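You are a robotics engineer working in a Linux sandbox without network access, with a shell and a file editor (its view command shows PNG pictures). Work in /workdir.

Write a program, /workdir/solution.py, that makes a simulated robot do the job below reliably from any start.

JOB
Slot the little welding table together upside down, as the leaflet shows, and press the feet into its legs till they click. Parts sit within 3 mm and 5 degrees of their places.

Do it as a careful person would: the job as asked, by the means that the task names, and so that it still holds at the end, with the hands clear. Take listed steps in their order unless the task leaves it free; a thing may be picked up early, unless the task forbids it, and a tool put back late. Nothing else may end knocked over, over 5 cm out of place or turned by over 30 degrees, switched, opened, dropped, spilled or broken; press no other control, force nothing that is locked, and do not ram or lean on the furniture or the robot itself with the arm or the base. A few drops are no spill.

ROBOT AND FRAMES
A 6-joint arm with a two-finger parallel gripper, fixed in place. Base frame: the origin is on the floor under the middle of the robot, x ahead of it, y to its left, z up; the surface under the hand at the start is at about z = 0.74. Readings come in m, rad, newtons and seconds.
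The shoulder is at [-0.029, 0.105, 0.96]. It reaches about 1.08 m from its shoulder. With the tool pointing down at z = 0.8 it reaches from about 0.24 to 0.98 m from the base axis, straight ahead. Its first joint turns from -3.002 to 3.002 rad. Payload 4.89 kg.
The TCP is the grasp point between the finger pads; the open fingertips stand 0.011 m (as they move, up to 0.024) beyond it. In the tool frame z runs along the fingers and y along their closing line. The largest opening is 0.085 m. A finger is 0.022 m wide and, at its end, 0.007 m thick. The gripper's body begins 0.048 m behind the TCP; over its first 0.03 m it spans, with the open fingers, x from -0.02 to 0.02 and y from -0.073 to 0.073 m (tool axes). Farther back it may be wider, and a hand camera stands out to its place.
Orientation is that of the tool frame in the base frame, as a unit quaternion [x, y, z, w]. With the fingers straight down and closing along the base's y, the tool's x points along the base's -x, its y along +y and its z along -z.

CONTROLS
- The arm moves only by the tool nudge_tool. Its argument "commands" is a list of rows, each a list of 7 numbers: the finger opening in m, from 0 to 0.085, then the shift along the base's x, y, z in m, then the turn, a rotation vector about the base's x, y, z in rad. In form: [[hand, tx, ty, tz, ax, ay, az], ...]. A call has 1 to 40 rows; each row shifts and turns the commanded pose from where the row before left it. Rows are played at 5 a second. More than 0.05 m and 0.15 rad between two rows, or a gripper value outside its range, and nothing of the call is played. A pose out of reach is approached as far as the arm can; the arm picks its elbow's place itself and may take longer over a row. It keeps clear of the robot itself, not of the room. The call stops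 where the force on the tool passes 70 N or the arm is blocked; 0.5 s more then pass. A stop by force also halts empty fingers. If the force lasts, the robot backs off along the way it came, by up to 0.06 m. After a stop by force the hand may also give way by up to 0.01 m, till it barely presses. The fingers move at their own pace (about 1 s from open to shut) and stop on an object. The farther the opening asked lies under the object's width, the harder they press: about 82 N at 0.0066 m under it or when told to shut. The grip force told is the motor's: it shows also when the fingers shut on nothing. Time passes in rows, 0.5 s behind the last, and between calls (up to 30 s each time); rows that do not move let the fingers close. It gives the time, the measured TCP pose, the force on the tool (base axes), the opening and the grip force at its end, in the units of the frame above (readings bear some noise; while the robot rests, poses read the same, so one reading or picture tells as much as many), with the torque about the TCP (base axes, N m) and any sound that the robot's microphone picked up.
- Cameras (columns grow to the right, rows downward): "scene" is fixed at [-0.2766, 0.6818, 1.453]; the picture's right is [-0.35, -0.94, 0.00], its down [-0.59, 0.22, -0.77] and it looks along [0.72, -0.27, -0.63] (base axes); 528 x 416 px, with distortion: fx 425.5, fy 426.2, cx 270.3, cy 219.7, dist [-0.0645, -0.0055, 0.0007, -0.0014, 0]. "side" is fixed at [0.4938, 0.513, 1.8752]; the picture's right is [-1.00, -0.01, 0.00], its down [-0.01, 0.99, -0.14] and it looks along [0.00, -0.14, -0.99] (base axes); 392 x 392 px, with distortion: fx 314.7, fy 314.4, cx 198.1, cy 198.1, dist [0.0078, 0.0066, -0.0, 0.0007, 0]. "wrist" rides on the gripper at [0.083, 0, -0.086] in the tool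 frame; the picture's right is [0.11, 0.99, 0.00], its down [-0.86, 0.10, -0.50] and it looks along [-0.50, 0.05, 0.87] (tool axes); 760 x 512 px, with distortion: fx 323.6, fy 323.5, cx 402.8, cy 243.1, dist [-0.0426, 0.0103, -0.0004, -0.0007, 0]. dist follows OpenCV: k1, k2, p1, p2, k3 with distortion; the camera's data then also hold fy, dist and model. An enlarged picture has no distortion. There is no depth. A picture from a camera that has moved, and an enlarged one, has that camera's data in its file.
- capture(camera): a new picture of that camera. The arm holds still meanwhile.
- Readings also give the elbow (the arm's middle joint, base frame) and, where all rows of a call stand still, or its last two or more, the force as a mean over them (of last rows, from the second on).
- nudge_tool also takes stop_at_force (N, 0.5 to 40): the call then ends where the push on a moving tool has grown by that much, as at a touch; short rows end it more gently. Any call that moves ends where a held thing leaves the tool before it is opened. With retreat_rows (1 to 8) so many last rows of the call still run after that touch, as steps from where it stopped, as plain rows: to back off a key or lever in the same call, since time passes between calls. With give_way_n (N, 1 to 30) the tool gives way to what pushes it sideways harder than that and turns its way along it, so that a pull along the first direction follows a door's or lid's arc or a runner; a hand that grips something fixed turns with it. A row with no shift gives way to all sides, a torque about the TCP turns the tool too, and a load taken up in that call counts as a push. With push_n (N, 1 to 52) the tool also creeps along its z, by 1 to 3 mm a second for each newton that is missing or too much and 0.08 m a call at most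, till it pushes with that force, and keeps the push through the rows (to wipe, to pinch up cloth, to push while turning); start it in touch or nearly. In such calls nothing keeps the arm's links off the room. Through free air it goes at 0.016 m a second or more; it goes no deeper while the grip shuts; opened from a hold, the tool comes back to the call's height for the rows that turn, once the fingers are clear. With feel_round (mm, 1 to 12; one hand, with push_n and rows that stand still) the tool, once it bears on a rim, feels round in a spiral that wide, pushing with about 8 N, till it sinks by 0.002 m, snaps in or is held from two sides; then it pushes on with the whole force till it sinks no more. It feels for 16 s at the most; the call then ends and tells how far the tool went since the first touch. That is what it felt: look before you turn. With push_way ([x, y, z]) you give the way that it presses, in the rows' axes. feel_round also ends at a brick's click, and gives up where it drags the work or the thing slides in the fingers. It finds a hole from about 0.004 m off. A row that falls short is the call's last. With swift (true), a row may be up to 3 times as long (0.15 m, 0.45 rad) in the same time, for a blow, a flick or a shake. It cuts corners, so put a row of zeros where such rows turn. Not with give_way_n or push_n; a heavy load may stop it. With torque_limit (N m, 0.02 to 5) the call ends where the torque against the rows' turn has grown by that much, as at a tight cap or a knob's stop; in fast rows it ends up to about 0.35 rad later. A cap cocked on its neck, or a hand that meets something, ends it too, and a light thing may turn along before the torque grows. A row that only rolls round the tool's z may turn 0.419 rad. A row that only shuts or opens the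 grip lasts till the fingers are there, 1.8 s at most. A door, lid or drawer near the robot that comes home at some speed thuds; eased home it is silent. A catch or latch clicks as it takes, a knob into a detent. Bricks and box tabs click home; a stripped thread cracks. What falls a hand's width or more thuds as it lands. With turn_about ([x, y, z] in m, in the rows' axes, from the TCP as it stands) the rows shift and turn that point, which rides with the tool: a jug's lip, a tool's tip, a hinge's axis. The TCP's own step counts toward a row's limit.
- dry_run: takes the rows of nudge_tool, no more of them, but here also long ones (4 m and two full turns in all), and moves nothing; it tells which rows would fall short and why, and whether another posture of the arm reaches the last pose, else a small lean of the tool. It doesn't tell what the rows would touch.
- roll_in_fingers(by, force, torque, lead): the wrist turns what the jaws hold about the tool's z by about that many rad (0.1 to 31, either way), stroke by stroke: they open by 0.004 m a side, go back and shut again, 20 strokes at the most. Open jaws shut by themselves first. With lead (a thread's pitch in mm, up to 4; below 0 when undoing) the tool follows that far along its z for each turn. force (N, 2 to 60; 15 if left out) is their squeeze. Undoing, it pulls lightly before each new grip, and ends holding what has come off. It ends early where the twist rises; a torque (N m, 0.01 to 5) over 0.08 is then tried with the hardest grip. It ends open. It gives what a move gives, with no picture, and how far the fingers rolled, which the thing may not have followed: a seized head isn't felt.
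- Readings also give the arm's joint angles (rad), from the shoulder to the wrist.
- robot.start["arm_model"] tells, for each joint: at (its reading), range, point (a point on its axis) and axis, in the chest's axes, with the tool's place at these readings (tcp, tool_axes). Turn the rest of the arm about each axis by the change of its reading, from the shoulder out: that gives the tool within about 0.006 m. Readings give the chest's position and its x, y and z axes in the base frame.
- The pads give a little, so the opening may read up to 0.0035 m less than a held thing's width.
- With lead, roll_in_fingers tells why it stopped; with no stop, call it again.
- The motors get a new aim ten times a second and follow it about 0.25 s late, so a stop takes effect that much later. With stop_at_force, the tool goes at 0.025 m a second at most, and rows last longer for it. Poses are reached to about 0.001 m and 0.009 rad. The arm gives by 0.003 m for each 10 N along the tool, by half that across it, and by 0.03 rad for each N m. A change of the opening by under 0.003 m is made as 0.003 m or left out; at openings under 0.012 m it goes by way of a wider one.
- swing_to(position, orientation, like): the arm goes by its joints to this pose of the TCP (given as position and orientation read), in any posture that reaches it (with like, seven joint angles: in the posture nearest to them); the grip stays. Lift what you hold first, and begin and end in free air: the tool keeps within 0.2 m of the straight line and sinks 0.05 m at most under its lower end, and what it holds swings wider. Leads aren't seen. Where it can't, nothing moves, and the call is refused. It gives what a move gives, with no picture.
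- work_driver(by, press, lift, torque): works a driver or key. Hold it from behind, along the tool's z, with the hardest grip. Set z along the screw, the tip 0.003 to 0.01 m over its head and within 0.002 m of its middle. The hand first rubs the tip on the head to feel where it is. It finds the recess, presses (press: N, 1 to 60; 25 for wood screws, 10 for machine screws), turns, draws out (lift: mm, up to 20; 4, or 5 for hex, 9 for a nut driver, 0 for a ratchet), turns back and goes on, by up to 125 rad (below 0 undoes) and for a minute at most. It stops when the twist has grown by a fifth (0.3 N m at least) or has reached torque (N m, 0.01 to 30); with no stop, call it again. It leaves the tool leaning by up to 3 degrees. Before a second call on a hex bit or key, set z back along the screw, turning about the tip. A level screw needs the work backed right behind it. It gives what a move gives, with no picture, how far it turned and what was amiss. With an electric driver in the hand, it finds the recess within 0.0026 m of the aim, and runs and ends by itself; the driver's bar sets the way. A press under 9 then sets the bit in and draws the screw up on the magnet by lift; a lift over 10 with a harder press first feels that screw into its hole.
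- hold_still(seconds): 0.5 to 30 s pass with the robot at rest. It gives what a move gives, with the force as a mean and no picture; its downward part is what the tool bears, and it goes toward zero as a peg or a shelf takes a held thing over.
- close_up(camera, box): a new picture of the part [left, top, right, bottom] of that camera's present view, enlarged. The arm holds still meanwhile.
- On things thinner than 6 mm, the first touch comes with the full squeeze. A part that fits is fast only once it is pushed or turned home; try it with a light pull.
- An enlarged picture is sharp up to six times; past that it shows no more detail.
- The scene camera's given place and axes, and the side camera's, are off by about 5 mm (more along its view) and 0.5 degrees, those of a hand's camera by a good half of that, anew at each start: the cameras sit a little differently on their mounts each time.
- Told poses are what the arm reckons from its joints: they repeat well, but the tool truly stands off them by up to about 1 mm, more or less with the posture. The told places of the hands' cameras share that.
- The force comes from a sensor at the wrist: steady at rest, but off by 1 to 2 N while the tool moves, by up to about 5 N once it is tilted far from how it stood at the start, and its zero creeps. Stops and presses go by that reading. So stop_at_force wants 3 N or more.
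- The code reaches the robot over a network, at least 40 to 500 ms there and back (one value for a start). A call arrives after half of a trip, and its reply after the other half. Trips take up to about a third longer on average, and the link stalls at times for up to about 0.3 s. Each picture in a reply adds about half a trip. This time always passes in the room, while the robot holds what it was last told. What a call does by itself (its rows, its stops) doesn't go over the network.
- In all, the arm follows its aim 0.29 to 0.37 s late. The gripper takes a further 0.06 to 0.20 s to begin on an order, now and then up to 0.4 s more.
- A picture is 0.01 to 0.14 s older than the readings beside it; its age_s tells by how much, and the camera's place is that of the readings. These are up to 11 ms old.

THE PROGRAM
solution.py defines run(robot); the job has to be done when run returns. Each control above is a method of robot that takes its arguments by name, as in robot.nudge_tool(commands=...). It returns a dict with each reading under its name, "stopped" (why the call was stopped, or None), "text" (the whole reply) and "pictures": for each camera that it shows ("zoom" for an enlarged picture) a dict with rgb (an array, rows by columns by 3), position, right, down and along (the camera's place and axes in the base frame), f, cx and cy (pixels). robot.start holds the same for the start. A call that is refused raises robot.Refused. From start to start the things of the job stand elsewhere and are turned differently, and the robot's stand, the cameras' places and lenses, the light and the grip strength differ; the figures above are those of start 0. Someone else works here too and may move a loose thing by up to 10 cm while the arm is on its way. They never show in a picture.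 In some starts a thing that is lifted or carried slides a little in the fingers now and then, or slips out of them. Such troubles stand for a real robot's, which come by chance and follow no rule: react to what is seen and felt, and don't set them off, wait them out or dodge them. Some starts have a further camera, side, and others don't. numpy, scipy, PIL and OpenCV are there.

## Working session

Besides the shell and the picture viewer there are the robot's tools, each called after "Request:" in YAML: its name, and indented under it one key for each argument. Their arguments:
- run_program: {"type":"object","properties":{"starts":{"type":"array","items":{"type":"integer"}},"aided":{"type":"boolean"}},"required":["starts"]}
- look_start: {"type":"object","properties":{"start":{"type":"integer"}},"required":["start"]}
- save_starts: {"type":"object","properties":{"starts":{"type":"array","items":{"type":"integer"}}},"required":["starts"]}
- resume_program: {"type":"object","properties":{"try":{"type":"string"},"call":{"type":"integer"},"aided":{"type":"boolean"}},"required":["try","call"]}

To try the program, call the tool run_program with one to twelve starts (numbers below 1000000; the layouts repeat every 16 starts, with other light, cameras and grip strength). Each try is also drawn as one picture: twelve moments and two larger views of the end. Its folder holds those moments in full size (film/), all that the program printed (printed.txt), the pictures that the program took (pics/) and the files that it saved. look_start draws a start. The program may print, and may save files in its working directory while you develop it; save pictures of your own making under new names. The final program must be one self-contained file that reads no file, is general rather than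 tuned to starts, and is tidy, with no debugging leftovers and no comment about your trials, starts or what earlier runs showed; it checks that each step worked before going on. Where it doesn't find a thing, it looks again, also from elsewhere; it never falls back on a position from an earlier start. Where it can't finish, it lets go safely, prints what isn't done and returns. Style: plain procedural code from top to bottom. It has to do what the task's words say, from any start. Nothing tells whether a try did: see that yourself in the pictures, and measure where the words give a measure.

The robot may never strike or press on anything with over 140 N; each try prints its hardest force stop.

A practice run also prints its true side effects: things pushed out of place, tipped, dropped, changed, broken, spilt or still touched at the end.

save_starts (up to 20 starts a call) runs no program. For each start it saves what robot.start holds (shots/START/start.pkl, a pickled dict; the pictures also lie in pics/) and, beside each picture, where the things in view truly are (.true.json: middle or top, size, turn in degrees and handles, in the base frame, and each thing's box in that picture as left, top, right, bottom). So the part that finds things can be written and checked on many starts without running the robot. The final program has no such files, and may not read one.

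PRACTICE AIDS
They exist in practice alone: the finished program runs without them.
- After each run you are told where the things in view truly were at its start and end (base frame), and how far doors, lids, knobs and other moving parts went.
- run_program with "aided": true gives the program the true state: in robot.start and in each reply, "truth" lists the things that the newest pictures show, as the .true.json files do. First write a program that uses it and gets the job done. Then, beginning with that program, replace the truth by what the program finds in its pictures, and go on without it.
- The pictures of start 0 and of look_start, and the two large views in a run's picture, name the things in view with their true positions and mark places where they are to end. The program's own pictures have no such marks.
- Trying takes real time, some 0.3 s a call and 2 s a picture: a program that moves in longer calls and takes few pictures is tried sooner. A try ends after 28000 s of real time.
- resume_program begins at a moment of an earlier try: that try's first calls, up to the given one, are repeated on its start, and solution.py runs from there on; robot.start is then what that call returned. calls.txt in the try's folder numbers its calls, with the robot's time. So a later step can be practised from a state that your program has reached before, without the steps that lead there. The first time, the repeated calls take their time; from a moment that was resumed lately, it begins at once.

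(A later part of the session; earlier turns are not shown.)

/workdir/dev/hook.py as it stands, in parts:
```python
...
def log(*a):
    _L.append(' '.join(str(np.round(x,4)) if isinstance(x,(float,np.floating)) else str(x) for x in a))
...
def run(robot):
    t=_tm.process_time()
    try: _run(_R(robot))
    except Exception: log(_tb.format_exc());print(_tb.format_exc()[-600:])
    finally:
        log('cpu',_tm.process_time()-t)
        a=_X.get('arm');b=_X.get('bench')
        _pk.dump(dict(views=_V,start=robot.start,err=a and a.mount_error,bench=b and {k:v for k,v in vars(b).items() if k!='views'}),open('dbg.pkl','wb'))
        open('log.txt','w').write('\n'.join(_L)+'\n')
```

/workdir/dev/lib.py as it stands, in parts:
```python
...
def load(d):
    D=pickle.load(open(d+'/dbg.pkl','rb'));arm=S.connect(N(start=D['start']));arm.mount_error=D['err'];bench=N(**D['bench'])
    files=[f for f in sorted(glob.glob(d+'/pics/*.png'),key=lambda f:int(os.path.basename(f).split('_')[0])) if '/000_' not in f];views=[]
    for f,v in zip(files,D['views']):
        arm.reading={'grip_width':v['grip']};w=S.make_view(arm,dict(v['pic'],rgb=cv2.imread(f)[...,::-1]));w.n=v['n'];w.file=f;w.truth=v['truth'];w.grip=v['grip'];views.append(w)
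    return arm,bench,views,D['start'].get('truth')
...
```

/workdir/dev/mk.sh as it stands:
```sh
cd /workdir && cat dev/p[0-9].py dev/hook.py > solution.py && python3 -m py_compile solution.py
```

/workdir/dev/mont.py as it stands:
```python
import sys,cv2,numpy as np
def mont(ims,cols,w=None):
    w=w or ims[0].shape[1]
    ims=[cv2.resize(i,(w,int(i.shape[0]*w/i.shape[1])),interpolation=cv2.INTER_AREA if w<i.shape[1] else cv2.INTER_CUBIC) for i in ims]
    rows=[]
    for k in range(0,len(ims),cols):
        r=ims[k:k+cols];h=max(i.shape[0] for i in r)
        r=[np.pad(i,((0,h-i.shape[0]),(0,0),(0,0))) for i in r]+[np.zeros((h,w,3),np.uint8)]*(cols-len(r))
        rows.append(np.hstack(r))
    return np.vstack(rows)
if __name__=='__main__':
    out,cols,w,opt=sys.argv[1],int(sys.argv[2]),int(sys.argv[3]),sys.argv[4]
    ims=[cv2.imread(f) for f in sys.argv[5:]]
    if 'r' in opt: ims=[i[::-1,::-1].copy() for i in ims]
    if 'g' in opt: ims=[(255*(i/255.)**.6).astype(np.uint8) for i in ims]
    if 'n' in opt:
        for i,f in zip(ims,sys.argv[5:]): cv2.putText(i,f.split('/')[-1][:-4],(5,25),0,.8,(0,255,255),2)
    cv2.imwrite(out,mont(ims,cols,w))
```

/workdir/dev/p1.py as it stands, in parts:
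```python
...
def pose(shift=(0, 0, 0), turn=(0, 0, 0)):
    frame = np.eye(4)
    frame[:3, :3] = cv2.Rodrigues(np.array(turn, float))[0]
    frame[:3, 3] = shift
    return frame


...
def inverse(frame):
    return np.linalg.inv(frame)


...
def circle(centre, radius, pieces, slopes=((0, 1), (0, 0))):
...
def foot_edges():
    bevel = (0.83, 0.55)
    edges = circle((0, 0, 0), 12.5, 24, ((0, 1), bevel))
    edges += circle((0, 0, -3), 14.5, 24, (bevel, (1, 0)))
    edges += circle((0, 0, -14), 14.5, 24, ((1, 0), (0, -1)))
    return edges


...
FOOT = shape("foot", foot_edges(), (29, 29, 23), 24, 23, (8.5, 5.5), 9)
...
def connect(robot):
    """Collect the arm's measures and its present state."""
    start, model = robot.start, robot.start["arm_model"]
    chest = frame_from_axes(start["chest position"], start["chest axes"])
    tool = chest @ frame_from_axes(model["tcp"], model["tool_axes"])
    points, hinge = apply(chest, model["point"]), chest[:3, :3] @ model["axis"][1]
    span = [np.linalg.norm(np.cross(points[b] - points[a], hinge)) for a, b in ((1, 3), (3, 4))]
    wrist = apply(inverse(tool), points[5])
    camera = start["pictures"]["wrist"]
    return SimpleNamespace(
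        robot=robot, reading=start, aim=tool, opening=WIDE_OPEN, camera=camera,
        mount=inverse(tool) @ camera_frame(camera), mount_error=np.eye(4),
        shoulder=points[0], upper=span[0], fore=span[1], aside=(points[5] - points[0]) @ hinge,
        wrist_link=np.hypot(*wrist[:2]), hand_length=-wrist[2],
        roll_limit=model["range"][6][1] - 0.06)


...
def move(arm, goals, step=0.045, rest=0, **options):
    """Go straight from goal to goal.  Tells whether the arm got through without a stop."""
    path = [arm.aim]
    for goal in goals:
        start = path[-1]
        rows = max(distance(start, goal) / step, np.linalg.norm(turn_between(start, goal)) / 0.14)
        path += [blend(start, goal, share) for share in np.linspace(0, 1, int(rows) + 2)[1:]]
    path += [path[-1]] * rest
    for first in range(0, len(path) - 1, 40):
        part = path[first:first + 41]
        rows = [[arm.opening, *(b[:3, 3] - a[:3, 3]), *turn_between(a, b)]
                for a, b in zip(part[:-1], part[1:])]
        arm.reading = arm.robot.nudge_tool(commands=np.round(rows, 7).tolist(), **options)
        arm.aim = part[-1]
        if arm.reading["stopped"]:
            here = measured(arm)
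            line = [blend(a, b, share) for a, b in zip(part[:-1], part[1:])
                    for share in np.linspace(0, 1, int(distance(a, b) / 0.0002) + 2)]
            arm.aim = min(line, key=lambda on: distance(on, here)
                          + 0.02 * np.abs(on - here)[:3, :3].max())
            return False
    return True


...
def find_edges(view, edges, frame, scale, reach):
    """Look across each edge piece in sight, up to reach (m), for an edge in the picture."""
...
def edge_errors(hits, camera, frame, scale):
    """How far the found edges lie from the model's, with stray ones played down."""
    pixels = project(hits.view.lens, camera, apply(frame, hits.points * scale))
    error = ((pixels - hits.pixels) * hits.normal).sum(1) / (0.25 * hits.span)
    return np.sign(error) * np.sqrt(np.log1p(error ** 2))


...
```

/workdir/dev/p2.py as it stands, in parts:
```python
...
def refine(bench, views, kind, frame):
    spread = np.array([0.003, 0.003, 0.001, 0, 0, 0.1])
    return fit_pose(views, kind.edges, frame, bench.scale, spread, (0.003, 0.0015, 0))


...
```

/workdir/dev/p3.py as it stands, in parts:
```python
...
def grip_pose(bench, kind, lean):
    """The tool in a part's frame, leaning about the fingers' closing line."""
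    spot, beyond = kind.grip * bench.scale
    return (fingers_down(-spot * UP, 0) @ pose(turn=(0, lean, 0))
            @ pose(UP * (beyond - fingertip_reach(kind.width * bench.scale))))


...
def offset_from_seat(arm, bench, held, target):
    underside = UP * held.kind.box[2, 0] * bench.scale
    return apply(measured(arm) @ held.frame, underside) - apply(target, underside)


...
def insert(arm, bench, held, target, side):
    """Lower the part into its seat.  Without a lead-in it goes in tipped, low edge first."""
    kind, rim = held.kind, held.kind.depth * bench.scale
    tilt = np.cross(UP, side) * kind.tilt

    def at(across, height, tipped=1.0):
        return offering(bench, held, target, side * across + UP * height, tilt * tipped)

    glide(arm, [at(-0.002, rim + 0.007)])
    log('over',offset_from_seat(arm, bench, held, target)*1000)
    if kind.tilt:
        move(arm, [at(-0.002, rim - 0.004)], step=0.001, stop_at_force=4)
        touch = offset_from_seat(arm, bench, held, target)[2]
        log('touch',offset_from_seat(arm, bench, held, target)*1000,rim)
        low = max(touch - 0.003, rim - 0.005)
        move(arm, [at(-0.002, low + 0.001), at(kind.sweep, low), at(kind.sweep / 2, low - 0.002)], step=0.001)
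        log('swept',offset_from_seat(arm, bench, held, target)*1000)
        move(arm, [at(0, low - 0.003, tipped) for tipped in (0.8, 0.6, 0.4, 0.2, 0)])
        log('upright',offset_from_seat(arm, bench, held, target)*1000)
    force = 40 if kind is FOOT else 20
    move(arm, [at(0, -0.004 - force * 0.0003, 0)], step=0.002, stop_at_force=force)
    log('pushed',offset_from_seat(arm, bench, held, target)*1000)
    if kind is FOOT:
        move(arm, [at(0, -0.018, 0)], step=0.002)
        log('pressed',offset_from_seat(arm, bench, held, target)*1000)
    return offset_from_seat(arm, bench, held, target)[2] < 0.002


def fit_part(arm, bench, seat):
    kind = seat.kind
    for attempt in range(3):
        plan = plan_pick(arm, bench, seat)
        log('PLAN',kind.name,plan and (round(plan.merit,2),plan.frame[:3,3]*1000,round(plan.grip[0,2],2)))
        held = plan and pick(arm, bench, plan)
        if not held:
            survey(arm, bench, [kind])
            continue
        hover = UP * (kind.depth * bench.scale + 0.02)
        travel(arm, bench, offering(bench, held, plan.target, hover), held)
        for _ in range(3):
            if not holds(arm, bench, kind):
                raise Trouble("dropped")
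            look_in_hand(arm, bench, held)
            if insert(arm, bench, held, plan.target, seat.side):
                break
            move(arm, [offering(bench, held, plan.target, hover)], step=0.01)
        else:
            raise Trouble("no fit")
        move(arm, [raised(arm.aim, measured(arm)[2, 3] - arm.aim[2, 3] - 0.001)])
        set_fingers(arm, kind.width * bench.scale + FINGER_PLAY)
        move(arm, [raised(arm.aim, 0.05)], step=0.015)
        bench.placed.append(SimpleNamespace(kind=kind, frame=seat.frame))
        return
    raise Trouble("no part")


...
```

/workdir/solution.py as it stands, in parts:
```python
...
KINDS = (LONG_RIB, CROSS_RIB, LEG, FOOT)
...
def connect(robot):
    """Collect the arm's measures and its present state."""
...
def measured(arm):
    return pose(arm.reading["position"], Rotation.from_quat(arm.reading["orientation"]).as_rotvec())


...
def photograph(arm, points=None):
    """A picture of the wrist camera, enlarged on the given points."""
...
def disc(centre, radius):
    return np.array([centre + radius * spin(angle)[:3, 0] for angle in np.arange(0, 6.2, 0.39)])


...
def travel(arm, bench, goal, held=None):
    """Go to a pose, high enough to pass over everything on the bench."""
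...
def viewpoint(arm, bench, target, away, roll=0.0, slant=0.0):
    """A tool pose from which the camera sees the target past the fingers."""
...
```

View /tmp/a.png

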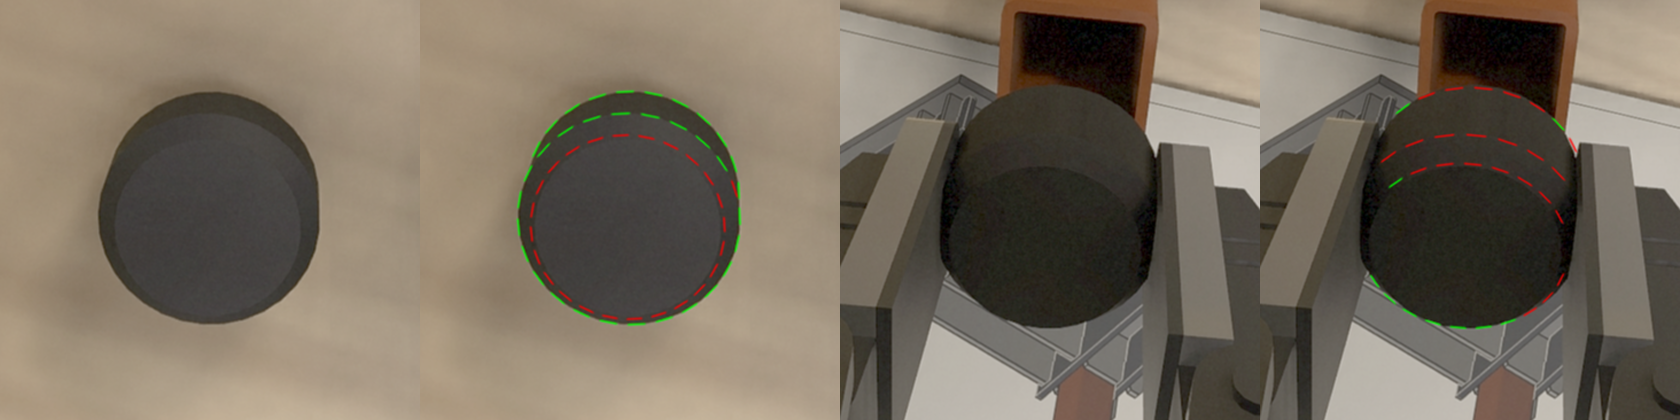

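```bash
cd /workdir && python3 - <<'E'
import sys;sys.path.insert(0,'dev');from lib import *
from scipy.optimize import least_squares
arm,b,V,T=load('runs/008_start1');D={v.n:v for v in V}
ns=[n for n in D if n>235];print(ns)
P=[[831.64,129.59],[481.88,120.19],[820.31,33.69],[714.29,310.43]]
F=[]
for k,n in enumerate(ns):
    v=D[n]
    F.append(S.refine(b,[v],S.FOOT,S.pose(np.r_[P[k//2],758.7]/1000))[0] if k%2==0 else v.tool@S.inverse(S.grip_pose(b,S.FOOT,0)))
def E(p):
    bevel=(.83,.55)
    return np.array(S.circle((0,0,0),p[0],24,((0,1),bevel))+S.circle((0,0,-p[1]),p[2],24,(bevel,(1,0)))+S.circle((0,0,-p[3]),p[4],24,((1,0),(0,-1))))
x=np.r_[12.3,3,14.5,14,14.5,np.zeros(3*len(ns))]
for reach in(.002,.001,.0007,.0005,0,0):
    e=E(x);H=[S.find_edges(D[n],e,F[k]@S.pose(x[5+3*k:8+3*k]/1000),b.scale,reach) for k,n in enumerate(ns)]
    I=[[np.argmin(np.linalg.norm(e[:,:2].mean(1)-p,axis=1)) for p in h.points] for h in H]
    def err(x):
        m=E(x)[:,:2].mean(1);o=[]
        for k,h in enumerate(H):
            h.points=m[I[k]];o.append(S.edge_errors(h,h.view.frame,F[k]@S.pose(x[5+3*k:8+3*k]/1000),b.scale))
        return np.concatenate(o+[x[7::3]*3])
    x=least_squares(err,x,max_nfev=15).x
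    print(x[:5],[round(h.matched.mean(),2) for h in H])
print(x[5:].reshape(-1,3).T)
E
```

```text
[238, 244, 252, 258, 266, 272, 280, 286]
[12.04  3.32 14.51 13.99 14.52] [np.float64(0.52), np.float64(0.35), np.float64(0.52), np.float64(0.28), np.float64(0.5), np.float64(0.26), np.float64(0.53), np.float64(0.19)]
[11.97  3.07 14.48 14.   14.45] [np.float64(0.95), np.float64(0.45), np.float64(0.93), np.float64(0.45), np.float64(0.91), np.float64(0.48), np.float64(0.9), np.float64(0.34)]
[11.97  3.06 14.48 14.05 14.44] [np.float64(0.95), np.float64(0.68), np.float64(0.91), np.float64(0.64), np.float64(0.91), np.float64(0.58), np.float64(0.9), np.float64(0.45)]
[11.97  3.09 14.48 14.08 14.45] [np.float64(0.95), np.float64(0.66), np.float64(0.91), np.float64(0.67), np.float64(0.91), np.float64(0.65), np.float64(0.9), np.float64(0.47)]
[11.98  3.1  14.47 14.11 14.45] [np.float64(0.95), np.float64(0.69), np.float64(0.91), np.float64(0.7), np.float64(0.91), np.float64(0.68), np.float64(0.9), np.float64(0.5)]
[11.98  3.1  14.47 14.12 14.45] [np.float64(0.95), np.float64(0.69), np.float64(0.91), np.float64(0.67), np.float64(0.91), np.float64(0.59), np.float64(0.9), np.float64(0.56)]
[[-0.06 -0.1   0.01 -0.16 -0.02 -0.04 -0.01 -0.11]
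 [ 0.    0.47  0.    0.41 -0.    0.05 -0.01  0.62]
 [ 0.24 -0.16  0.06 -0.14  0.13 -0.51  0.14 -0.58]]
```

```bash
cd /workdir && python3 - <<'E'
s=open('dev/p1.py').read()
s=s.replace("bevel = (0.83, 0.55)","bevel = (0.77, 0.64)").replace("circle((0, 0, 0), 12.5, 24","circle((0, 0, 0), 12, 24").replace("-3), 14.5, 24","-3), 14.45, 24").replace("-14), 14.5, 24","-14), 14.45, 24")
s=s.replace("camera=camera,\n","camera=camera, heard=\"\",\n")
s=s.replace("        arm.aim = part[-1]\n","        arm.aim = part[-1]\n        arm.heard += str(arm.reading.get(\"heard\", \"\"))\n")
open('dev/p1.py','w').write(s)
s=open('dev/p3.py').read()
a=s.index("    force = 40 if");b=s.index("def fit_part")
s=s[:a]+'''    arm.heard = ""
    move(arm, [at(0, -0.012, 0)], step=0.002, stop_at_force=20)
    log('pushed',offset_from_seat(arm, bench, held, target)*1000)
    if offset_from_seat(arm, bench, held, target)[2] > 0.0025:
        return False
    if kind is FOOT:
        for depth in np.arange(0.010, 0.04, 0.002):
            if "snap" in arm.heard or arm.reading["ft_force"][2] > 58:
                break
            move(arm, [at(0, -depth, 0)], step=0.002, rest=2)
        log('pressed',offset_from_seat(arm, bench, held, target)*1000,arm.heard,arm.reading["ft_force"])
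    return True


'''+s[b:]
s=s.replace("plan and (round(plan.merit,2),plan.frame[:3,3]*1000,round(plan.grip[0,2],2))","plan and np.r_[plan.merit,plan.frame[:3,3]*1000,plan.grip[0,2]]")
open('dev/p3.py','w').write(s)
E
sh dev/mk.sh
```

```text
(no output)
```

Request:
run_program:
  starts: [0,2,3,4,9,10]
  aided: true

```text
start 0: the program ran to its end; ended at 367 s after 146 calls; force stops 1, the hardest at 82 N; side effects: the hand isn't clear of ts long3; picture: runs/009_start0/film.png
truly, at the start (base frame, m): long rib middle [0.299, 0.649, 0.767], turned -56.0 degrees; cross rib middle [0.64, 0.256, 0.771], turned -56.0 degrees; table leg middle [0.451, 0.839, 0.799], turned -50.0 degrees; long rib middle [0.336, 0.668, 0.767], turned -56.0 degrees; cross rib middle [0.663, 0.221, 0.771], turned -56.0 degrees; table leg middle [0.538, 0.771, 0.799], turned -72.0 degrees; long rib middle [0.369, 0.696, 0.767], turned -56.0 degrees; cross rib middle [0.687, 0.186, 0.771], turned -56.0 degrees; table leg middle [0.484, 0.71, 0.799], turned -99.0 degrees; long rib middle [0.4, 0.725, 0.767], turned -56.0 degrees; cross rib middle [0.711, 0.151, 0.771], turned -56.0 degrees; table leg middle [0.538, 0.716, 0.799], turned -90.0 degrees; rubber foot middle [0.57, 0.106, 0.753], turned -139.0 degrees; rubber foot middle [0.848, 0.292, 0.753], turned -128.0 degrees; rubber foot middle [0.468, 0.272, 0.753], turned -39.0 degrees; rubber foot middle [0.883, 0.201, 0.753], turned -137.0 degrees
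truly, at the end (base frame, m): long rib middle [0.568, 0.41, 0.762], turned 146.0 degrees; cross rib middle [0.64, 0.256, 0.771], turned -56.0 degrees; table leg middle [0.451, 0.839, 0.799], turned -50.0 degrees; long rib middle [0.55, 0.384, 0.762], turned 146.0 degrees; cross rib middle [0.663, 0.221, 0.771], turned -56.0 degrees; table leg middle [0.538, 0.771, 0.799], turned -72.0 degrees; long rib middle [0.622, 0.491, 0.762], turned 146.0 degrees; cross rib middle [0.687, 0.186, 0.771], turned -56.0 degrees; table leg middle [0.484, 0.71, 0.799], turned -99.0 degrees; long rib middle [0.64, 0.517, 0.762], turned 146.0 degrees; cross rib middle [0.711, 0.151, 0.771], turned -56.0 degrees; table leg middle [0.538, 0.716, 0.799], turned -90.0 degrees; rubber foot middle [0.57, 0.106, 0.753], turned -139.0 degrees; rubber foot middle [0.848, 0.292, 0.753], turned -128.0 degrees; rubber foot middle [0.468, 0.272, 0.753], turned -39.0 degrees; rubber foot middle [0.883, 0.201, 0.753], turned -137.0 degrees
Traceback (most recent call last):
  File "solution.py", line 965, in run
    try: _run(_R(robot))
         ~~~~^^^^^^^^^^^
  File "solution.py", line 934, in run
    fit_part(arm, bench, seat)
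    ~~~~~~~~^^^^^^^^^^^^^^^^^^
  File "solution.py", line 906, in fit_part
    raise Trouble("dropped")
<run_path>.Trouble: dropped

start 2: the program ran to its end; ended at 670 s after 285 calls; force stops 0; side effects: none; picture: runs/009_start2/film.png
truly, at the start (base frame, m): long rib middle [0.196, 0.709, 0.758], turned -47.0 degrees; cross rib middle [0.592, 0.373, 0.762], turned -47.0 degrees; table leg middle [0.246, 0.914, 0.79], turned -56.0 degrees; long rib middle [0.228, 0.738, 0.758], turned -47.0 degrees; cross rib middle [0.621, 0.341, 0.762], turned -47.0 degrees; table leg middle [0.4, 0.917, 0.79], turned -9.0 degrees; long rib middle [0.26, 0.768, 0.758], turned -47.0 degrees; cross rib middle [0.65, 0.309, 0.762], turned -47.0 degrees; table leg middle [0.382, 0.849, 0.79], turned -46.0 degrees; long rib middle [0.292, 0.797, 0.758], turned -47.0 degrees; cross rib middle [0.68, 0.278, 0.762], turned -47.0 degrees; table leg middle [0.426, 0.762, 0.79], turned -58.0 degrees; rubber foot middle [0.42, 0.421, 0.743], turned 118.0 degrees; rubber foot middle [0.702, 0.448, 0.743], turned -92.0 degrees; rubber foot middle [0.465, 0.322, 0.743], turned 35.0 degrees; rubber foot middle [0.819, 0.414, 0.743], turned 174.0 degrees
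truly, at the end (base frame, m): long rib middle [0.48, 0.497, 0.752], turned 158.0 degrees; cross rib middle [0.422, 0.574, 0.756], turned -22.0 degrees; table leg middle [0.565, 0.446, 0.798], turned -22.0 degrees; long rib middle [0.468, 0.467, 0.752], turned 158.0 degrees; cross rib middle [0.392, 0.586, 0.756], turned -22.0 degrees; table leg middle [0.614, 0.567, 0.798], turned -22.0 degrees; long rib middle [0.516, 0.59, 0.752], turned 158.0 degrees; cross rib middle [0.574, 0.513, 0.756], turned -22.0 degrees; table leg middle [0.432, 0.641, 0.798], turned -22.0 degrees; long rib middle [0.528, 0.62, 0.752], turned 158.0 degrees; cross rib middle [0.604, 0.501, 0.756], turned -22.0 degrees; table leg middle [0.383, 0.518, 0.798], turned -21.0 degrees; rubber foot middle [0.565, 0.446, 0.861], turned 146.0 degrees; rubber foot middle [0.614, 0.567, 0.861], turned -41.0 degrees; rubber foot middle [0.383, 0.518, 0.861], turned 79.0 degrees; rubber foot middle [0.432, 0.641, 0.861], turned -137.0 degrees

start 3: the program ran to its end; ended at 342 s after 128 calls; force stops 0; side effects: none; picture: runs/009_start3/film.png
truly, at the start (base frame, m): long rib middle [0.384, 0.67, 0.776], turned -50.0 degrees; cross rib middle [0.763, 0.313, 0.78], turned -50.0 degrees; table leg middle [0.561, 0.885, 0.807], turned -32.0 degrees; long rib middle [0.416, 0.697, 0.776], turned -50.0 degrees; cross rib middle [0.79, 0.281, 0.78], turned -50.0 degrees; table leg middle [0.637, 0.818, 0.807], turned -54.0 degrees; long rib middle [0.448, 0.724, 0.776], turned -50.0 degrees; cross rib middle [0.817, 0.249, 0.78], turned -50.0 degrees; table leg middle [0.576, 0.789, 0.807], turned -54.0 degrees; long rib middle [0.48, 0.751, 0.776], turned -50.0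 degrees; cross rib middle [0.844, 0.217, 0.78], turned -50.0 degrees; table leg middle [0.599, 0.667, 0.807], turned -48.0 degrees; rubber foot middle [0.571, 0.334, 0.761], turned -73.0 degrees; rubber foot middle [0.832, 0.1, 0.761], turned -52.0 degrees; rubber foot middle [0.87, 0.175, 0.761], turned 162.0 degrees; rubber foot middle [0.864, 0.419, 0.761], turned -75.0 degrees
truly, at the end (base frame, m): long rib middle [0.624, 0.427, 0.771], turned 158.0 degrees; cross rib middle [0.567, 0.502, 0.775], turned -22.0 degrees; table leg middle [0.561, 0.885, 0.807], turned -32.0 degrees; long rib middle [0.612, 0.398, 0.771], turned 158.0 degrees; cross rib middle [0.788, 0.28, 0.785], turned -51.0 degrees; table leg middle [0.637, 0.818, 0.807], turned -54.0 degrees; long rib middle [0.659, 0.517, 0.771], turned 158.0 degrees; cross rib middle [0.817, 0.249, 0.78], turned -50.0 degrees; table leg middle [0.576, 0.789, 0.807], turned -54.0 degrees; long rib middle [0.671, 0.546, 0.771], turned 158.0 degrees; cross rib middle [0.844, 0.217, 0.78], turned -50.0 degrees; table leg middle [0.599, 0.667, 0.807], turned -48.0 degrees; rubber foot middle [0.571, 0.334, 0.761], turned -73.0 degrees; rubber foot middle [0.832, 0.1, 0.761], turned -52.0 degrees; rubber foot middle [0.87, 0.175, 0.761], turned 162.0 degrees; rubber foot middle [0.864, 0.419, 0.761], turned -75.0 degrees
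Traceback (most recent call last):
  File "solution.py", line 965, in run
    try: _run(_R(robot))
         ~~~~^^^^^^^^^^^
  File "solution.py", line 934, in run
    fit_part(arm, bench, seat)
    ~~~~~~~~^^^^^^^^^^^^^^^^^^
  File "solution.py", line 906, in fit_part
    raise Trouble("dropped")
<run_path>.Trouble: dropped

start 4: the program ran to its end; ended at 637 s after 252 calls; force stops 0; side effects: none; picture: runs/009_start4/film.png
truly, at the start (base frame, m): long rib middle [0.196, 0.73, 0.774], turned -47.0 degrees; cross rib middle [0.596, 0.391, 0.777], turned -47.0 degrees; table leg middle [0.223, 0.927, 0.803], turned -57.0 degrees; long rib middle [0.225, 0.757, 0.774], turned -47.0 degrees; cross rib middle [0.623, 0.362, 0.777], turned -47.0 degrees; table leg middle [0.473, 0.929, 0.803], turned -49.0 degrees; long rib middle [0.254, 0.784, 0.774], turned -47.0 degrees; cross rib middle [0.65, 0.334, 0.777], turned -47.0 degrees; table leg middle [0.335, 0.82, 0.803], turned -51.0 degrees; long rib middle [0.282, 0.811, 0.774], turned -47.0 degrees; cross rib middle [0.677, 0.305, 0.777], turned -47.0 degrees; table leg middle [0.53, 0.745, 0.803], turned -32.0 degrees; rubber foot middle [0.824, 0.341, 0.76], turned -166.0 degrees; rubber foot middle [0.615, 0.455, 0.76], turned 96.0 degrees; rubber foot middle [0.667, 0.602, 0.76], turned -115.0 degrees; rubber foot middle [0.46, 0.381, 0.76], turned -51.0 degrees
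truly, at the end (base frame, m): long rib middle [0.397, 0.559, 0.769], turned -99.0 degrees; cross rib middle [0.454, 0.626, 0.773], turned -99.0 degrees; table leg middle [0.369, 0.472, 0.811], turned -9.0 degrees; long rib middle [0.368, 0.564, 0.769], turned -99.0 degrees; cross rib middle [0.458, 0.655, 0.773], turned -99.0 degrees; table leg middle [0.473, 0.929, 0.803], turned -49.0 degrees; long rib middle [0.486, 0.545, 0.769], turned -99.0 degrees; cross rib middle [0.43, 0.478, 0.773], turned -99.0 degrees; table leg middle [0.515, 0.631, 0.811], turned -9.0 degrees; long rib middle [0.516, 0.54, 0.769], turned -99.0 degrees; cross rib middle [0.426, 0.448, 0.773], turned -99.0 degrees; table leg middle [0.397, 0.65, 0.811], turned -9.0 degrees; rubber foot middle [0.824, 0.341, 0.76], turned -166.0 degrees; rubber foot middle [0.615, 0.455, 0.76], turned 96.0 degrees; rubber foot middle [0.667, 0.602, 0.76], turned -115.0 degrees; rubber foot middle [0.46, 0.381, 0.76], turned -51.0 degrees
Traceback (most recent call last):
  File "solution.py", line 965, in run
    try: _run(_R(robot))
         ~~~~^^^^^^^^^^^
  File "solution.py", line 934, in run
    fit_part(arm, bench, seat)
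    ~~~~~~~~^^^^^^^^^^^^^^^^^^
  File "solution.py", line 918, in fit_part
    raise Trouble("no part")
<run_path>.Trouble: no part

start 9: the program ran to its end; ended at 336 s after 122 calls; force stops 0; side effects: none; picture: runs/009_start9/film.png
truly, at the start (base frame, m): long rib middle [0.288, 0.676, 0.759], turned -44.0 degrees; cross rib middle [0.703, 0.35, 0.762], turned -44.0 degrees; table leg middle [0.398, 0.872, 0.786], turned -68.0 degrees; long rib middle [0.314, 0.702, 0.759], turned -44.0 degrees; cross rib middle [0.722, 0.316, 0.762], turned -45.0 degrees; table leg middle [0.409, 0.811, 0.786], turned -48.0 degrees; long rib middle [0.34, 0.729, 0.759], turned -44.0 degrees; cross rib middle [0.756, 0.298, 0.762], turned -44.0 degrees; table leg middle [0.426, 0.759, 0.786], turned -38.0 degrees; long rib middle [0.366, 0.755, 0.759], turned -44.0 degrees; cross rib middle [0.782, 0.272, 0.762], turned -44.0 degrees; table leg middle [0.452, 0.649, 0.786], turned -80.0 degrees; rubber foot middle [0.817, 0.525, 0.746], turned 32.0 degrees; rubber foot middle [0.446, 0.481, 0.746], turned 29.0 degrees; rubber foot middle [0.757, 0.508, 0.746], turned -88.0 degrees; rubber foot middle [0.926, 0.457, 0.746], turned -81.0 degrees
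truly, at the end (base frame, m): long rib middle [0.539, 0.498, 0.754], turned -57.0 degrees; cross rib middle [0.703, 0.35, 0.762], turned -44.0 degrees; table leg middle [0.398, 0.872, 0.786], turned -68.0 degrees; long rib middle [0.516, 0.483, 0.754], turned -57.0 degrees; cross rib middle [0.722, 0.316, 0.762], turned -45.0 degrees; table leg middle [0.409, 0.811, 0.786], turned -48.0 degrees; long rib middle [0.61, 0.545, 0.754], turned -57.0 degrees; cross rib middle [0.756, 0.298, 0.762], turned -44.0 degrees; table leg middle [0.426, 0.759, 0.786], turned -38.0 degrees; long rib middle [0.366, 0.755, 0.759], turned -44.0 degrees; cross rib middle [0.782, 0.272, 0.762], turned -44.0 degrees; table leg middle [0.452, 0.649, 0.786], turned -80.0 degrees; rubber foot middle [0.817, 0.525, 0.746], turned 32.0 degrees; rubber foot middle [0.446, 0.481, 0.746], turned 29.0 degrees; rubber foot middle [0.757, 0.508, 0.746], turned -88.0 degrees; rubber foot middle [0.926, 0.457, 0.746], turned -81.0 degrees
Traceback (most recent call last):
  File "solution.py", line 965, in run
    try: _run(_R(robot))
         ~~~~^^^^^^^^^^^
  File "solution.py", line 934, in run
    fit_part(arm, bench, seat)
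    ~~~~~~~~^^^^^^^^^^^^^^^^^^
  File "solution.py", line 918, in fit_part
    raise Trouble("no part")
<run_path>.Trouble: no part

start 10: the program ran to its end; ended at 284 s after 114 calls; force stops 0; side effects: none; picture: runs/009_start10/film.png
truly, at the start (base frame, m): long rib middle [0.341, 0.67, 0.763], turned -42.0 degrees; cross rib middle [0.765, 0.368, 0.767], turned -42.0 degrees; table leg middle [0.346, 0.885, 0.794], turned -49.0 degrees; long rib middle [0.369, 0.701, 0.763], turned -42.0 degrees; cross rib middle [0.796, 0.339, 0.767], turned -42.0 degrees; table leg middle [0.457, 0.804, 0.794], turned -24.0 degrees; long rib middle [0.398, 0.732, 0.763], turned -42.0 degrees; cross rib middle [0.827, 0.311, 0.767], turned -42.0 degrees; table leg middle [0.489, 0.761, 0.794], turned -26.0 degrees; long rib middle [0.426, 0.763, 0.763], turned -42.0 degrees; cross rib middle [0.858, 0.282, 0.767], turned -42.0 degrees; table leg middle [0.533, 0.75, 0.794], turned -31.0 degrees; rubber foot middle [1.024, 0.359, 0.748], turned -129.0 degrees; rubber foot middle [0.917, 0.404, 0.748], turned 127.0 degrees; rubber foot middle [0.619, 0.394, 0.748], turned 117.0 degrees; rubber foot middle [0.933, 0.235, 0.748], turned -166.0 degrees
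truly, at the end (base frame, m): long rib middle [0.62, 0.528, 0.758], turned 129.0 degrees; cross rib middle [0.765, 0.368, 0.767], turned -42.0 degrees; table leg middle [0.346, 0.885, 0.794], turned -49.0 degrees; long rib middle [0.596, 0.508, 0.758], turned 129.0 degrees; cross rib middle [0.796, 0.339, 0.767], turned -42.0 degrees; table leg middle [0.457, 0.804, 0.794], turned -24.0 degrees; long rib middle [0.696, 0.589, 0.758], turned 129.0 degrees; cross rib middle [0.827, 0.311, 0.767], turned -42.0 degrees; table leg middle [0.489, 0.761, 0.794], turned -26.0 degrees; long rib middle [0.426, 0.763, 0.763], turned -42.0 degrees; cross rib middle [0.858, 0.282, 0.767], turned -42.0 degrees; table leg middle [0.533, 0.75, 0.794], turned -31.0 degrees; rubber foot middle [1.024, 0.359, 0.748], turned -129.0 degrees; rubber foot middle [0.917, 0.404, 0.748], turned 127.0 degrees; rubber foot middle [0.619, 0.394, 0.748], turned 117.0 degrees; rubber foot middle [0.933, 0.235, 0.748], turned -166.0 degrees
Traceback (most recent call last):
  File "solution.py", line 965, in run
    try: _run(_R(robot))
         ~~~~^^^^^^^^^^^
  File "solution.py", line 934, in run
    fit_part(arm, bench, seat)
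    ~~~~~~~~^^^^^^^^^^^^^^^^^^
  File "solution.py", line 918, in fit_part
    raise Trouble("no part")
<run_path>.Trouble: no part
```

```bash
cd /workdir; sed -i 's/print(_tb.format_exc()\[-600:\])/print(_tb.format_exc()[-60:])/' dev/hook.py
cat > dev/tl.sh <<'E'
# last N log lines before the traceback
awk '/^Traceback/{exit} {print}' /workdir/runs/$1/log.txt | tail -$2 | tr -s ' ' | tr -d ',' | cut -c1-${3:-170}
E
echo == 0; sh dev/tl.sh 009_start0 32; echo == 3; sh dev/tl.sh 009_start3 8; grep -h pressed runs/009_start2/log.txt; for s in 4 9 10; do echo == $s; grep -E '^PLAN|^still' runs/009_start$s/log.txt | tail -7| tr -s ' '; done
```

```text
== 0
touch [-0.66 -0.73 7.42] 0.0079
 #127 326.0 10 [0.63 0.5 0.7861] [-0.8 -2.8 1.1] [-0.09 0.09 0.07] 0.004 78.9 
swept [0.46 0.47 2.88]
 #128 327.7 5 [0.6244 0.4934 0.7856] [2.9 1.1 -1.8] [-0.08 -0.07 0.07] 0.004 78.2 
upright [0.11 1.05 1.35]
 #129 329.9 7 [0.6245 0.4933 0.7839] [-0.6 -1.0 6.5] [0.23 0.35 0.05] 0.004 78.5 stopped in row 7: F ro 
pushed [-0.12 1.05 -0.35]
 #130 330.8 1 [0.6243 0.493 0.7839] [1.3 2.5 3.0] [0.04 0.04 0.03] 0.004 78.5 
 #131 333.1 4 [0.6243 0.4931 0.7839] [0.3 0.1 1.0] [-0.01 0.04 0.02] 0.0147 0.0 
 #132 334.6 4 [0.624 0.4923 0.8326] [0.6 0.3 0.0] [-0.05 0.09 0.0] 0.0147 0.1 
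PLAN long rib [ 1.73 399.68 725.8 788.54 0. ]
 #133 340.8 27 [0.3994 0.7263 0.9042] [0.5 0.4 0.0] [-0.05 0.07 0.01] 0.0851 0.1 
 #134 picture
still long rib 1.0 [0.61 0.03 0.29]
 #135 342.4 4 [0.3996 0.7263 0.8264] [0.7 0.1 0.7] [-0.01 0.11 0.01] 0.0152 0.0 
 #136 345.5 12 [0.3996 0.726 0.7891] [-0.1 0.1 0.3] [-0.01 -0.01 0.01] 0.0152 0.0 
 #137 347.5 4 [0.3996 0.7261 0.7892] [0.3 0.1 0.7] [0.0 0.05 0.0] 0.004 78.2 
 #138 349.2 5 [0.3996 0.726 0.8339] [0.4 0.3 -2.0] [-0.05 0.06 -0.01] 0.004 78.5 
 #139 356.0 30 [0.6431 0.5184 0.8106] [1.8 2.1 -1.0] [0.11 0.04 0.03] 0.004 78.3 
 #140 picture
inhand 0.5 [-0.37 0.73 -1.98] [ 0.02 9.27 -0.34]
 #141 357.4 4 [0.6467 0.5237 0.8069] [0.8 -0.4 0.5] [0.04 0.11 -0.01] 0.0 57.0 stopped in row 4: the force on the tool passed its limit at 82 N (the readings are from aft
over [-0.76 -1.96 22.28]
 #142 359.1 16 [0.6475 0.525 0.8063] [0.5 -0.3 1.0] [0.03 0.11 0.0] 0.0 57.7 stopped in row 5: F ro {'stops so far': '1 the hardest at 82 N'}
touch [-0.12 -1.14 21.79] 0.0079
 #143 361.8 10 [0.6504 0.5297 0.8032] [0.5 -0.1 0.5] [0.02 0.05 0.02] 0.0 57.6 {'stops so far': '1 the hardest at 82 N'}
swept [ 0.52 0.57 19.72]
 #144 363.4 5 [0.6445 0.5225 0.8039] [3.0 2.7 0.0] [0.03 0.06 0.01] 0.0 57.9 {'stops so far': '1 the hardest at 82 N'}
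upright [-0.49 0.74 18.54]
 #145 365.8 14 [0.6454 0.5229 0.8011] [0.5 0.6 0.9] [-0.07 0.11 0.02] 0.0 58.1 stopped in row 9: F ro {'stops so far': '1 the hardest at 82 N'}
pushed [ 0.5 1.12 15.74]
 #146 366.9 2 [0.6451 0.5214 0.8123] [0.5 0.1 -0.1] [-0.02 0.07 0.0] 0.0 56.9 {'stops so far': '1 the hardest at 82 N'}
== 3
 #122 330.3 16 [0.7905 0.2814 0.9125] [-0.5 0.0 -0.4] [0.0 -0.05 -0.01] 0.0853 0.1 
 #123 picture
still cross rib 0.95 [ 0.27 -0.37 0.49]
 #124 332.8 4 [0.7895 0.2814 0.8326] [-0.1 0.0 0.8] [0.01 0.01 0.01] 0.0152 0.1 
 #125 336.2 12 [0.7896 0.2814 0.796] [0.0 0.0 0.1] [-0.01 0.03 0.01] 0.0152 0.1 
 #126 338.5 4 [0.7897 0.2814 0.796] [-0.9 -0.1 0.6] [0.07 -0.2 -0.01] 0.004 30.4 
 #127 340.5 5 [0.7895 0.2815 0.8412] [0.4 -0.3 -1.9] [0.03 0.08 -0.01] 0.004 30.6 
 #128 342.0 20 [0.7859 0.286 0.9277] [-0.2 -0.4 0.0] [0.07 -0.02 0.0] 0.0 24.6 stopped in row 4: the held thing left the tool; the commanded pose is now the measured one 
pressed [-0.25  0.88 -0.7 ] snap [-1.1, 0.9, 1.1]
pressed [ 0.99  1.35 -0.96] snap [-2.3, -1.4, 28.5]
pressed [ 0.66  0.49 -0.78] snap [-1.1, 1.1, 1.3]
pressed [ 0.92  0.92 -1.14] snap [-2.6, -0.5, 28.2]
== 4
PLAN leg [ 1.77 333.03 820.57 855.79 0. ]
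still leg 1.0 [-0.93 0.97 1.03]
PLAN leg [ 1.46 221.94 927.04 856.28 -0.3 ]
still leg 0.875 [-0.19 0.16 0.5 ]
PLAN leg None
PLAN leg None
PLAN leg None
== 9
PLAN long rib [ 1.54 314.45 701.47 776.43 0. ]
still long rib 1.0 [ 0.54 0.23 -0.07]
PLAN long rib [ 1.71 340.02 727.85 776.54 0. ]
still long rib 1.0 [ 0.32 0.5 -0.39]
PLAN long rib None
PLAN long rib None
PLAN long rib None
== 10
PLAN long rib [ 1.71 368.91 700.79 783.91 0. ]
still long rib 1.0 [ 0.17 0.26 -0.14]
PLAN long rib [ 1.71 397.23 731.72 784.03 0. ]
still long rib 0.9773 [ 0.31 0.53 -0.21]
PLAN long rib None
PLAN long rib None
PLAN long rib None
```

```bash
cd /workdir && python3 - <<'E'
import sys;sys.path.insert(0,'dev');from lib import *
arm,b,V,T=load('runs/009_start0');D={v.n:v for v in V}
v=D[140];print([t for t in v.truth if t['name']=='long rib'][-1],v.tool[:3,3])
w=V[-3];print(w.n,[t for t in w.truth if t['name']=='long rib'],w.tool[:3,3])
cv2.imwrite('/tmp/a.png',mont([bgr(w.lens['rgb']),bgr(v.lens['rgb'])],2,600))
E
grep -A3 '^still' runs/009_start3/log.txt | grep ' 4 \[' | tr -s ' ' | cut -c1-150 | awk 'NR%2==0'
```

```text
{'name': 'long rib', 'centre': [0.642, 0.519, 0.768], 'size': [0.249, 0.004, 0.042], 'yaw': 146.0, 'tilt': 0, 'foot_top_z': [0.747, 0.789]} [0.64 0.52 0.81]
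124 [{'name': 'long rib', 'centre': [0.57, 0.412, 0.762], 'size': [0.249, 0.004, 0.042], 'yaw': 145.0, 'tilt': 0, 'foot_top_z': [0.741, 0.783]}, {'name': 'long rib', 'centre': [0.552, 0.386, 0.762], 'size': [0.249, 0.004, 0.042], 'yaw': 145.0, 'tilt': 0, 'foot_top_z': [0.741, 0.783]}, {'name': 'long rib', 'centre': [0.624, 0.491, 0.789], 'size': [0.249, 0.004, 0.042], 'yaw': 146.0, 'tilt': 0, 'foot_top_z': [0.767, 0.811]}, {'name': 'long rib', 'centre': [0.4, 0.725, 0.767], 'size': [0.249, 0.004, 0.042], 'yaw': -56.0, 'tilt': 0, 'foot_top_z': [0.746, 0.788]}] [0.62 0.49 0.81]
 #49 137.1 4 [0.3834, 0.67, 0.7969] [0.4, -0.4, 0.9] [0.06, 0.08, -0.05] 0.004 30.1 
 #65 179.2 4 [0.415, 0.6969, 0.7971] [0.0, 0.1, 0.3] [0.02, -0.06, -0.04] 0.004 30.0 
 #81 220.9 4 [0.4478, 0.7237, 0.7974] [-0.2, -0.8, 0.3] [0.11, -0.02, -0.03] 0.004 30.6 
 #97 263.7 4 [0.4803, 0.7505, 0.7973] [0.1, 0.0, 0.0] [-0.01, 0.01, 0.01] 0.004 30.6 
 #113 305.0 4 [0.763, 0.3133, 0.7959] [-0.6, -0.6, 0.0] [0.13, -0.11, 0.03] 0.004 29.8 
 #126 338.5 4 [0.7897, 0.2814, 0.796] [-0.9, -0.1, 0.6] [0.07, -0.2, -0.01] 0.004 30.4 
```

View /tmp/a.png

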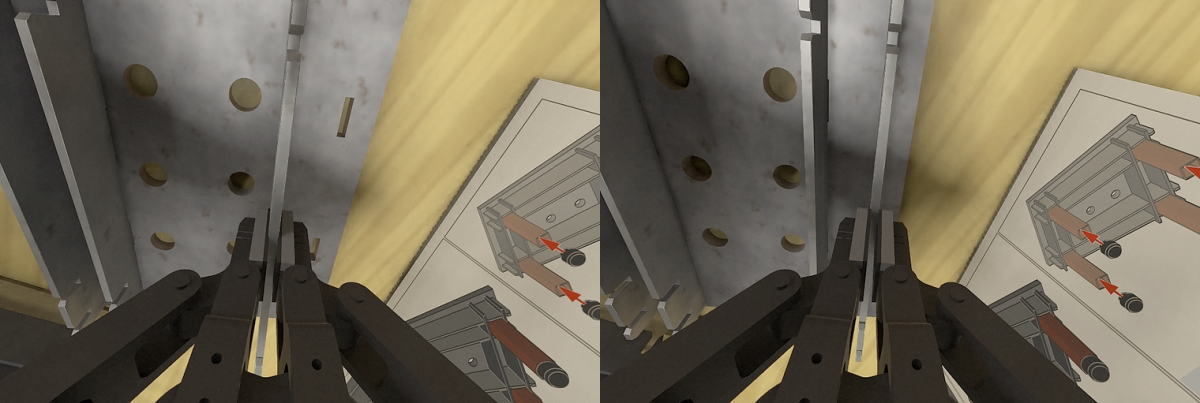

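```bash
cd /workdir
cat > dev/res.py <<'E'
"""build a solution.py that resumes with the bench of an earlier run: res.py RUN script.py"""
import sys,pickle,glob,base64,zlib
D=pickle.load(open(f'/workdir/runs/{sys.argv[1]}/dbg.pkl','rb'))
st={k:v for k,v in D['start'].items() if k not in('truth','text')}
st['pictures']={c:{k:v for k,v in p.items() if k!='rgb'} for c,p in st['pictures'].items()}
blob=base64.b64encode(zlib.compress(pickle.dumps((st,D['err'],D['bench'])))).decode()
src=''.join(open(f).read() for f in sorted(glob.glob('/workdir/dev/p[0-9].py')))
src+=f'''
def restore(robot):
    import pickle,base64,zlib
    st,err,b=pickle.loads(zlib.decompress(base64.b64decode({blob!r})))
    st['pictures']['wrist']['rgb']=np.zeros((512,760,3),np.uint8)
    now=robot.hold_still(seconds=.5);robot.start=st;arm=connect(robot);arm.reading=now;arm.aim=measured(arm);arm.mount_error=err
    arm.opening=max(0,now['grip_width']-.009) if now['finger_force']>5 else min(.085,now['grip_width'])
    bench=SimpleNamespace(**b);_X['bench']=bench;_X['arm']=arm
    for p in bench.loose+bench.placed: p.kind=[k for k in KINDS if k.name==p.kind.name][0]
    return arm,bench
'''+open(sys.argv[2]).read()+open('/workdir/dev/hook.py').read()
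open('/workdir/solution.py','w').write(src)
E
cat > dev/x2.py <<'E'
def run(robot):
    arm,bench=restore(robot);arm.opening=.085
    p=np.array([.788,.28,.785])
    for roll,slant in((0,0),(-1.5,.3),(1.5,-.3)):
        travel(arm,bench,viewpoint(arm,bench,p,.3,roll,slant));photograph(arm,disc(p,.14))
    print([t for t in _X['truth'] if t['name']=='cross rib'][1])
E
python3 dev/res.py 009_start3 dev/x2.py
```

```text
(no output)
```

Request:
resume_program:
  try: "009_start3"
  call: 128
  aided: true

```text
start 3: the program ran to its end; ended at 361 s after 7 calls; force stops 0; side effects: none; picture: runs/010_start3/film.png
truly, at the start (base frame, m): long rib middle [0.384, 0.67, 0.776], turned -50.0 degrees; cross rib middle [0.763, 0.313, 0.78], turned -50.0 degrees; table leg middle [0.561, 0.885, 0.807], turned -32.0 degrees; long rib middle [0.416, 0.697, 0.776], turned -50.0 degrees; cross rib middle [0.79, 0.281, 0.78], turned -50.0 degrees; table leg middle [0.637, 0.818, 0.807], turned -54.0 degrees; long rib middle [0.448, 0.724, 0.776], turned -50.0 degrees; cross rib middle [0.817, 0.249, 0.78], turned -50.0 degrees; table leg middle [0.576, 0.789, 0.807], turned -54.0 degrees; long rib middle [0.48, 0.751, 0.776], turned -50.0 degrees; cross rib middle [0.844, 0.217, 0.78], turned -50.0 degrees; table leg middle [0.599, 0.667, 0.807], turned -48.0 degrees; rubber foot middle [0.571, 0.334, 0.761], turned -73.0 degrees; rubber foot middle [0.832, 0.1, 0.761], turned -52.0 degrees; rubber foot middle [0.87, 0.175, 0.761], turned 162.0 degrees; rubber foot middle [0.864, 0.419, 0.761], turned -75.0 degrees
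truly, at the end (base frame, m): long rib middle [0.624, 0.427, 0.771], turned 158.0 degrees; cross rib middle [0.567, 0.502, 0.775], turned -22.0 degrees; table leg middle [0.561, 0.885, 0.807], turned -32.0 degrees; long rib middle [0.612, 0.398, 0.771], turned 158.0 degrees; cross rib middle [0.788, 0.28, 0.785], turned -51.0 degrees; table leg middle [0.637, 0.818, 0.807], turned -54.0 degrees; long rib middle [0.659, 0.517, 0.771], turned 158.0 degrees; cross rib middle [0.817, 0.249, 0.78], turned -50.0 degrees; table leg middle [0.576, 0.789, 0.807], turned -54.0 degrees; long rib middle [0.671, 0.546, 0.771], turned 158.0 degrees; cross rib middle [0.844, 0.217, 0.78], turned -50.0 degrees; table leg middle [0.599, 0.667, 0.807], turned -48.0 degrees; rubber foot middle [0.571, 0.334, 0.761], turned -73.0 degrees; rubber foot middle [0.832, 0.1, 0.761], turned -52.0 degrees; rubber foot middle [0.87, 0.175, 0.761], turned 162.0 degrees; rubber foot middle [0.864, 0.419, 0.761], turned -75.0 degrees
{'name': 'cross rib', 'centre': [0.788, 0.28, 0.785], 'size': [0.004, 0.184, 0.034], 'yaw': -51.0, 'tilt': 8, 'foot_top_z': [0.761, 0.808]}
```

```bash
cd /workdir; python3 dev/mont.py /tmp/a.png 3 500 g runs/010_start3/pics/*zoom.png
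```

```text
(no output)
```

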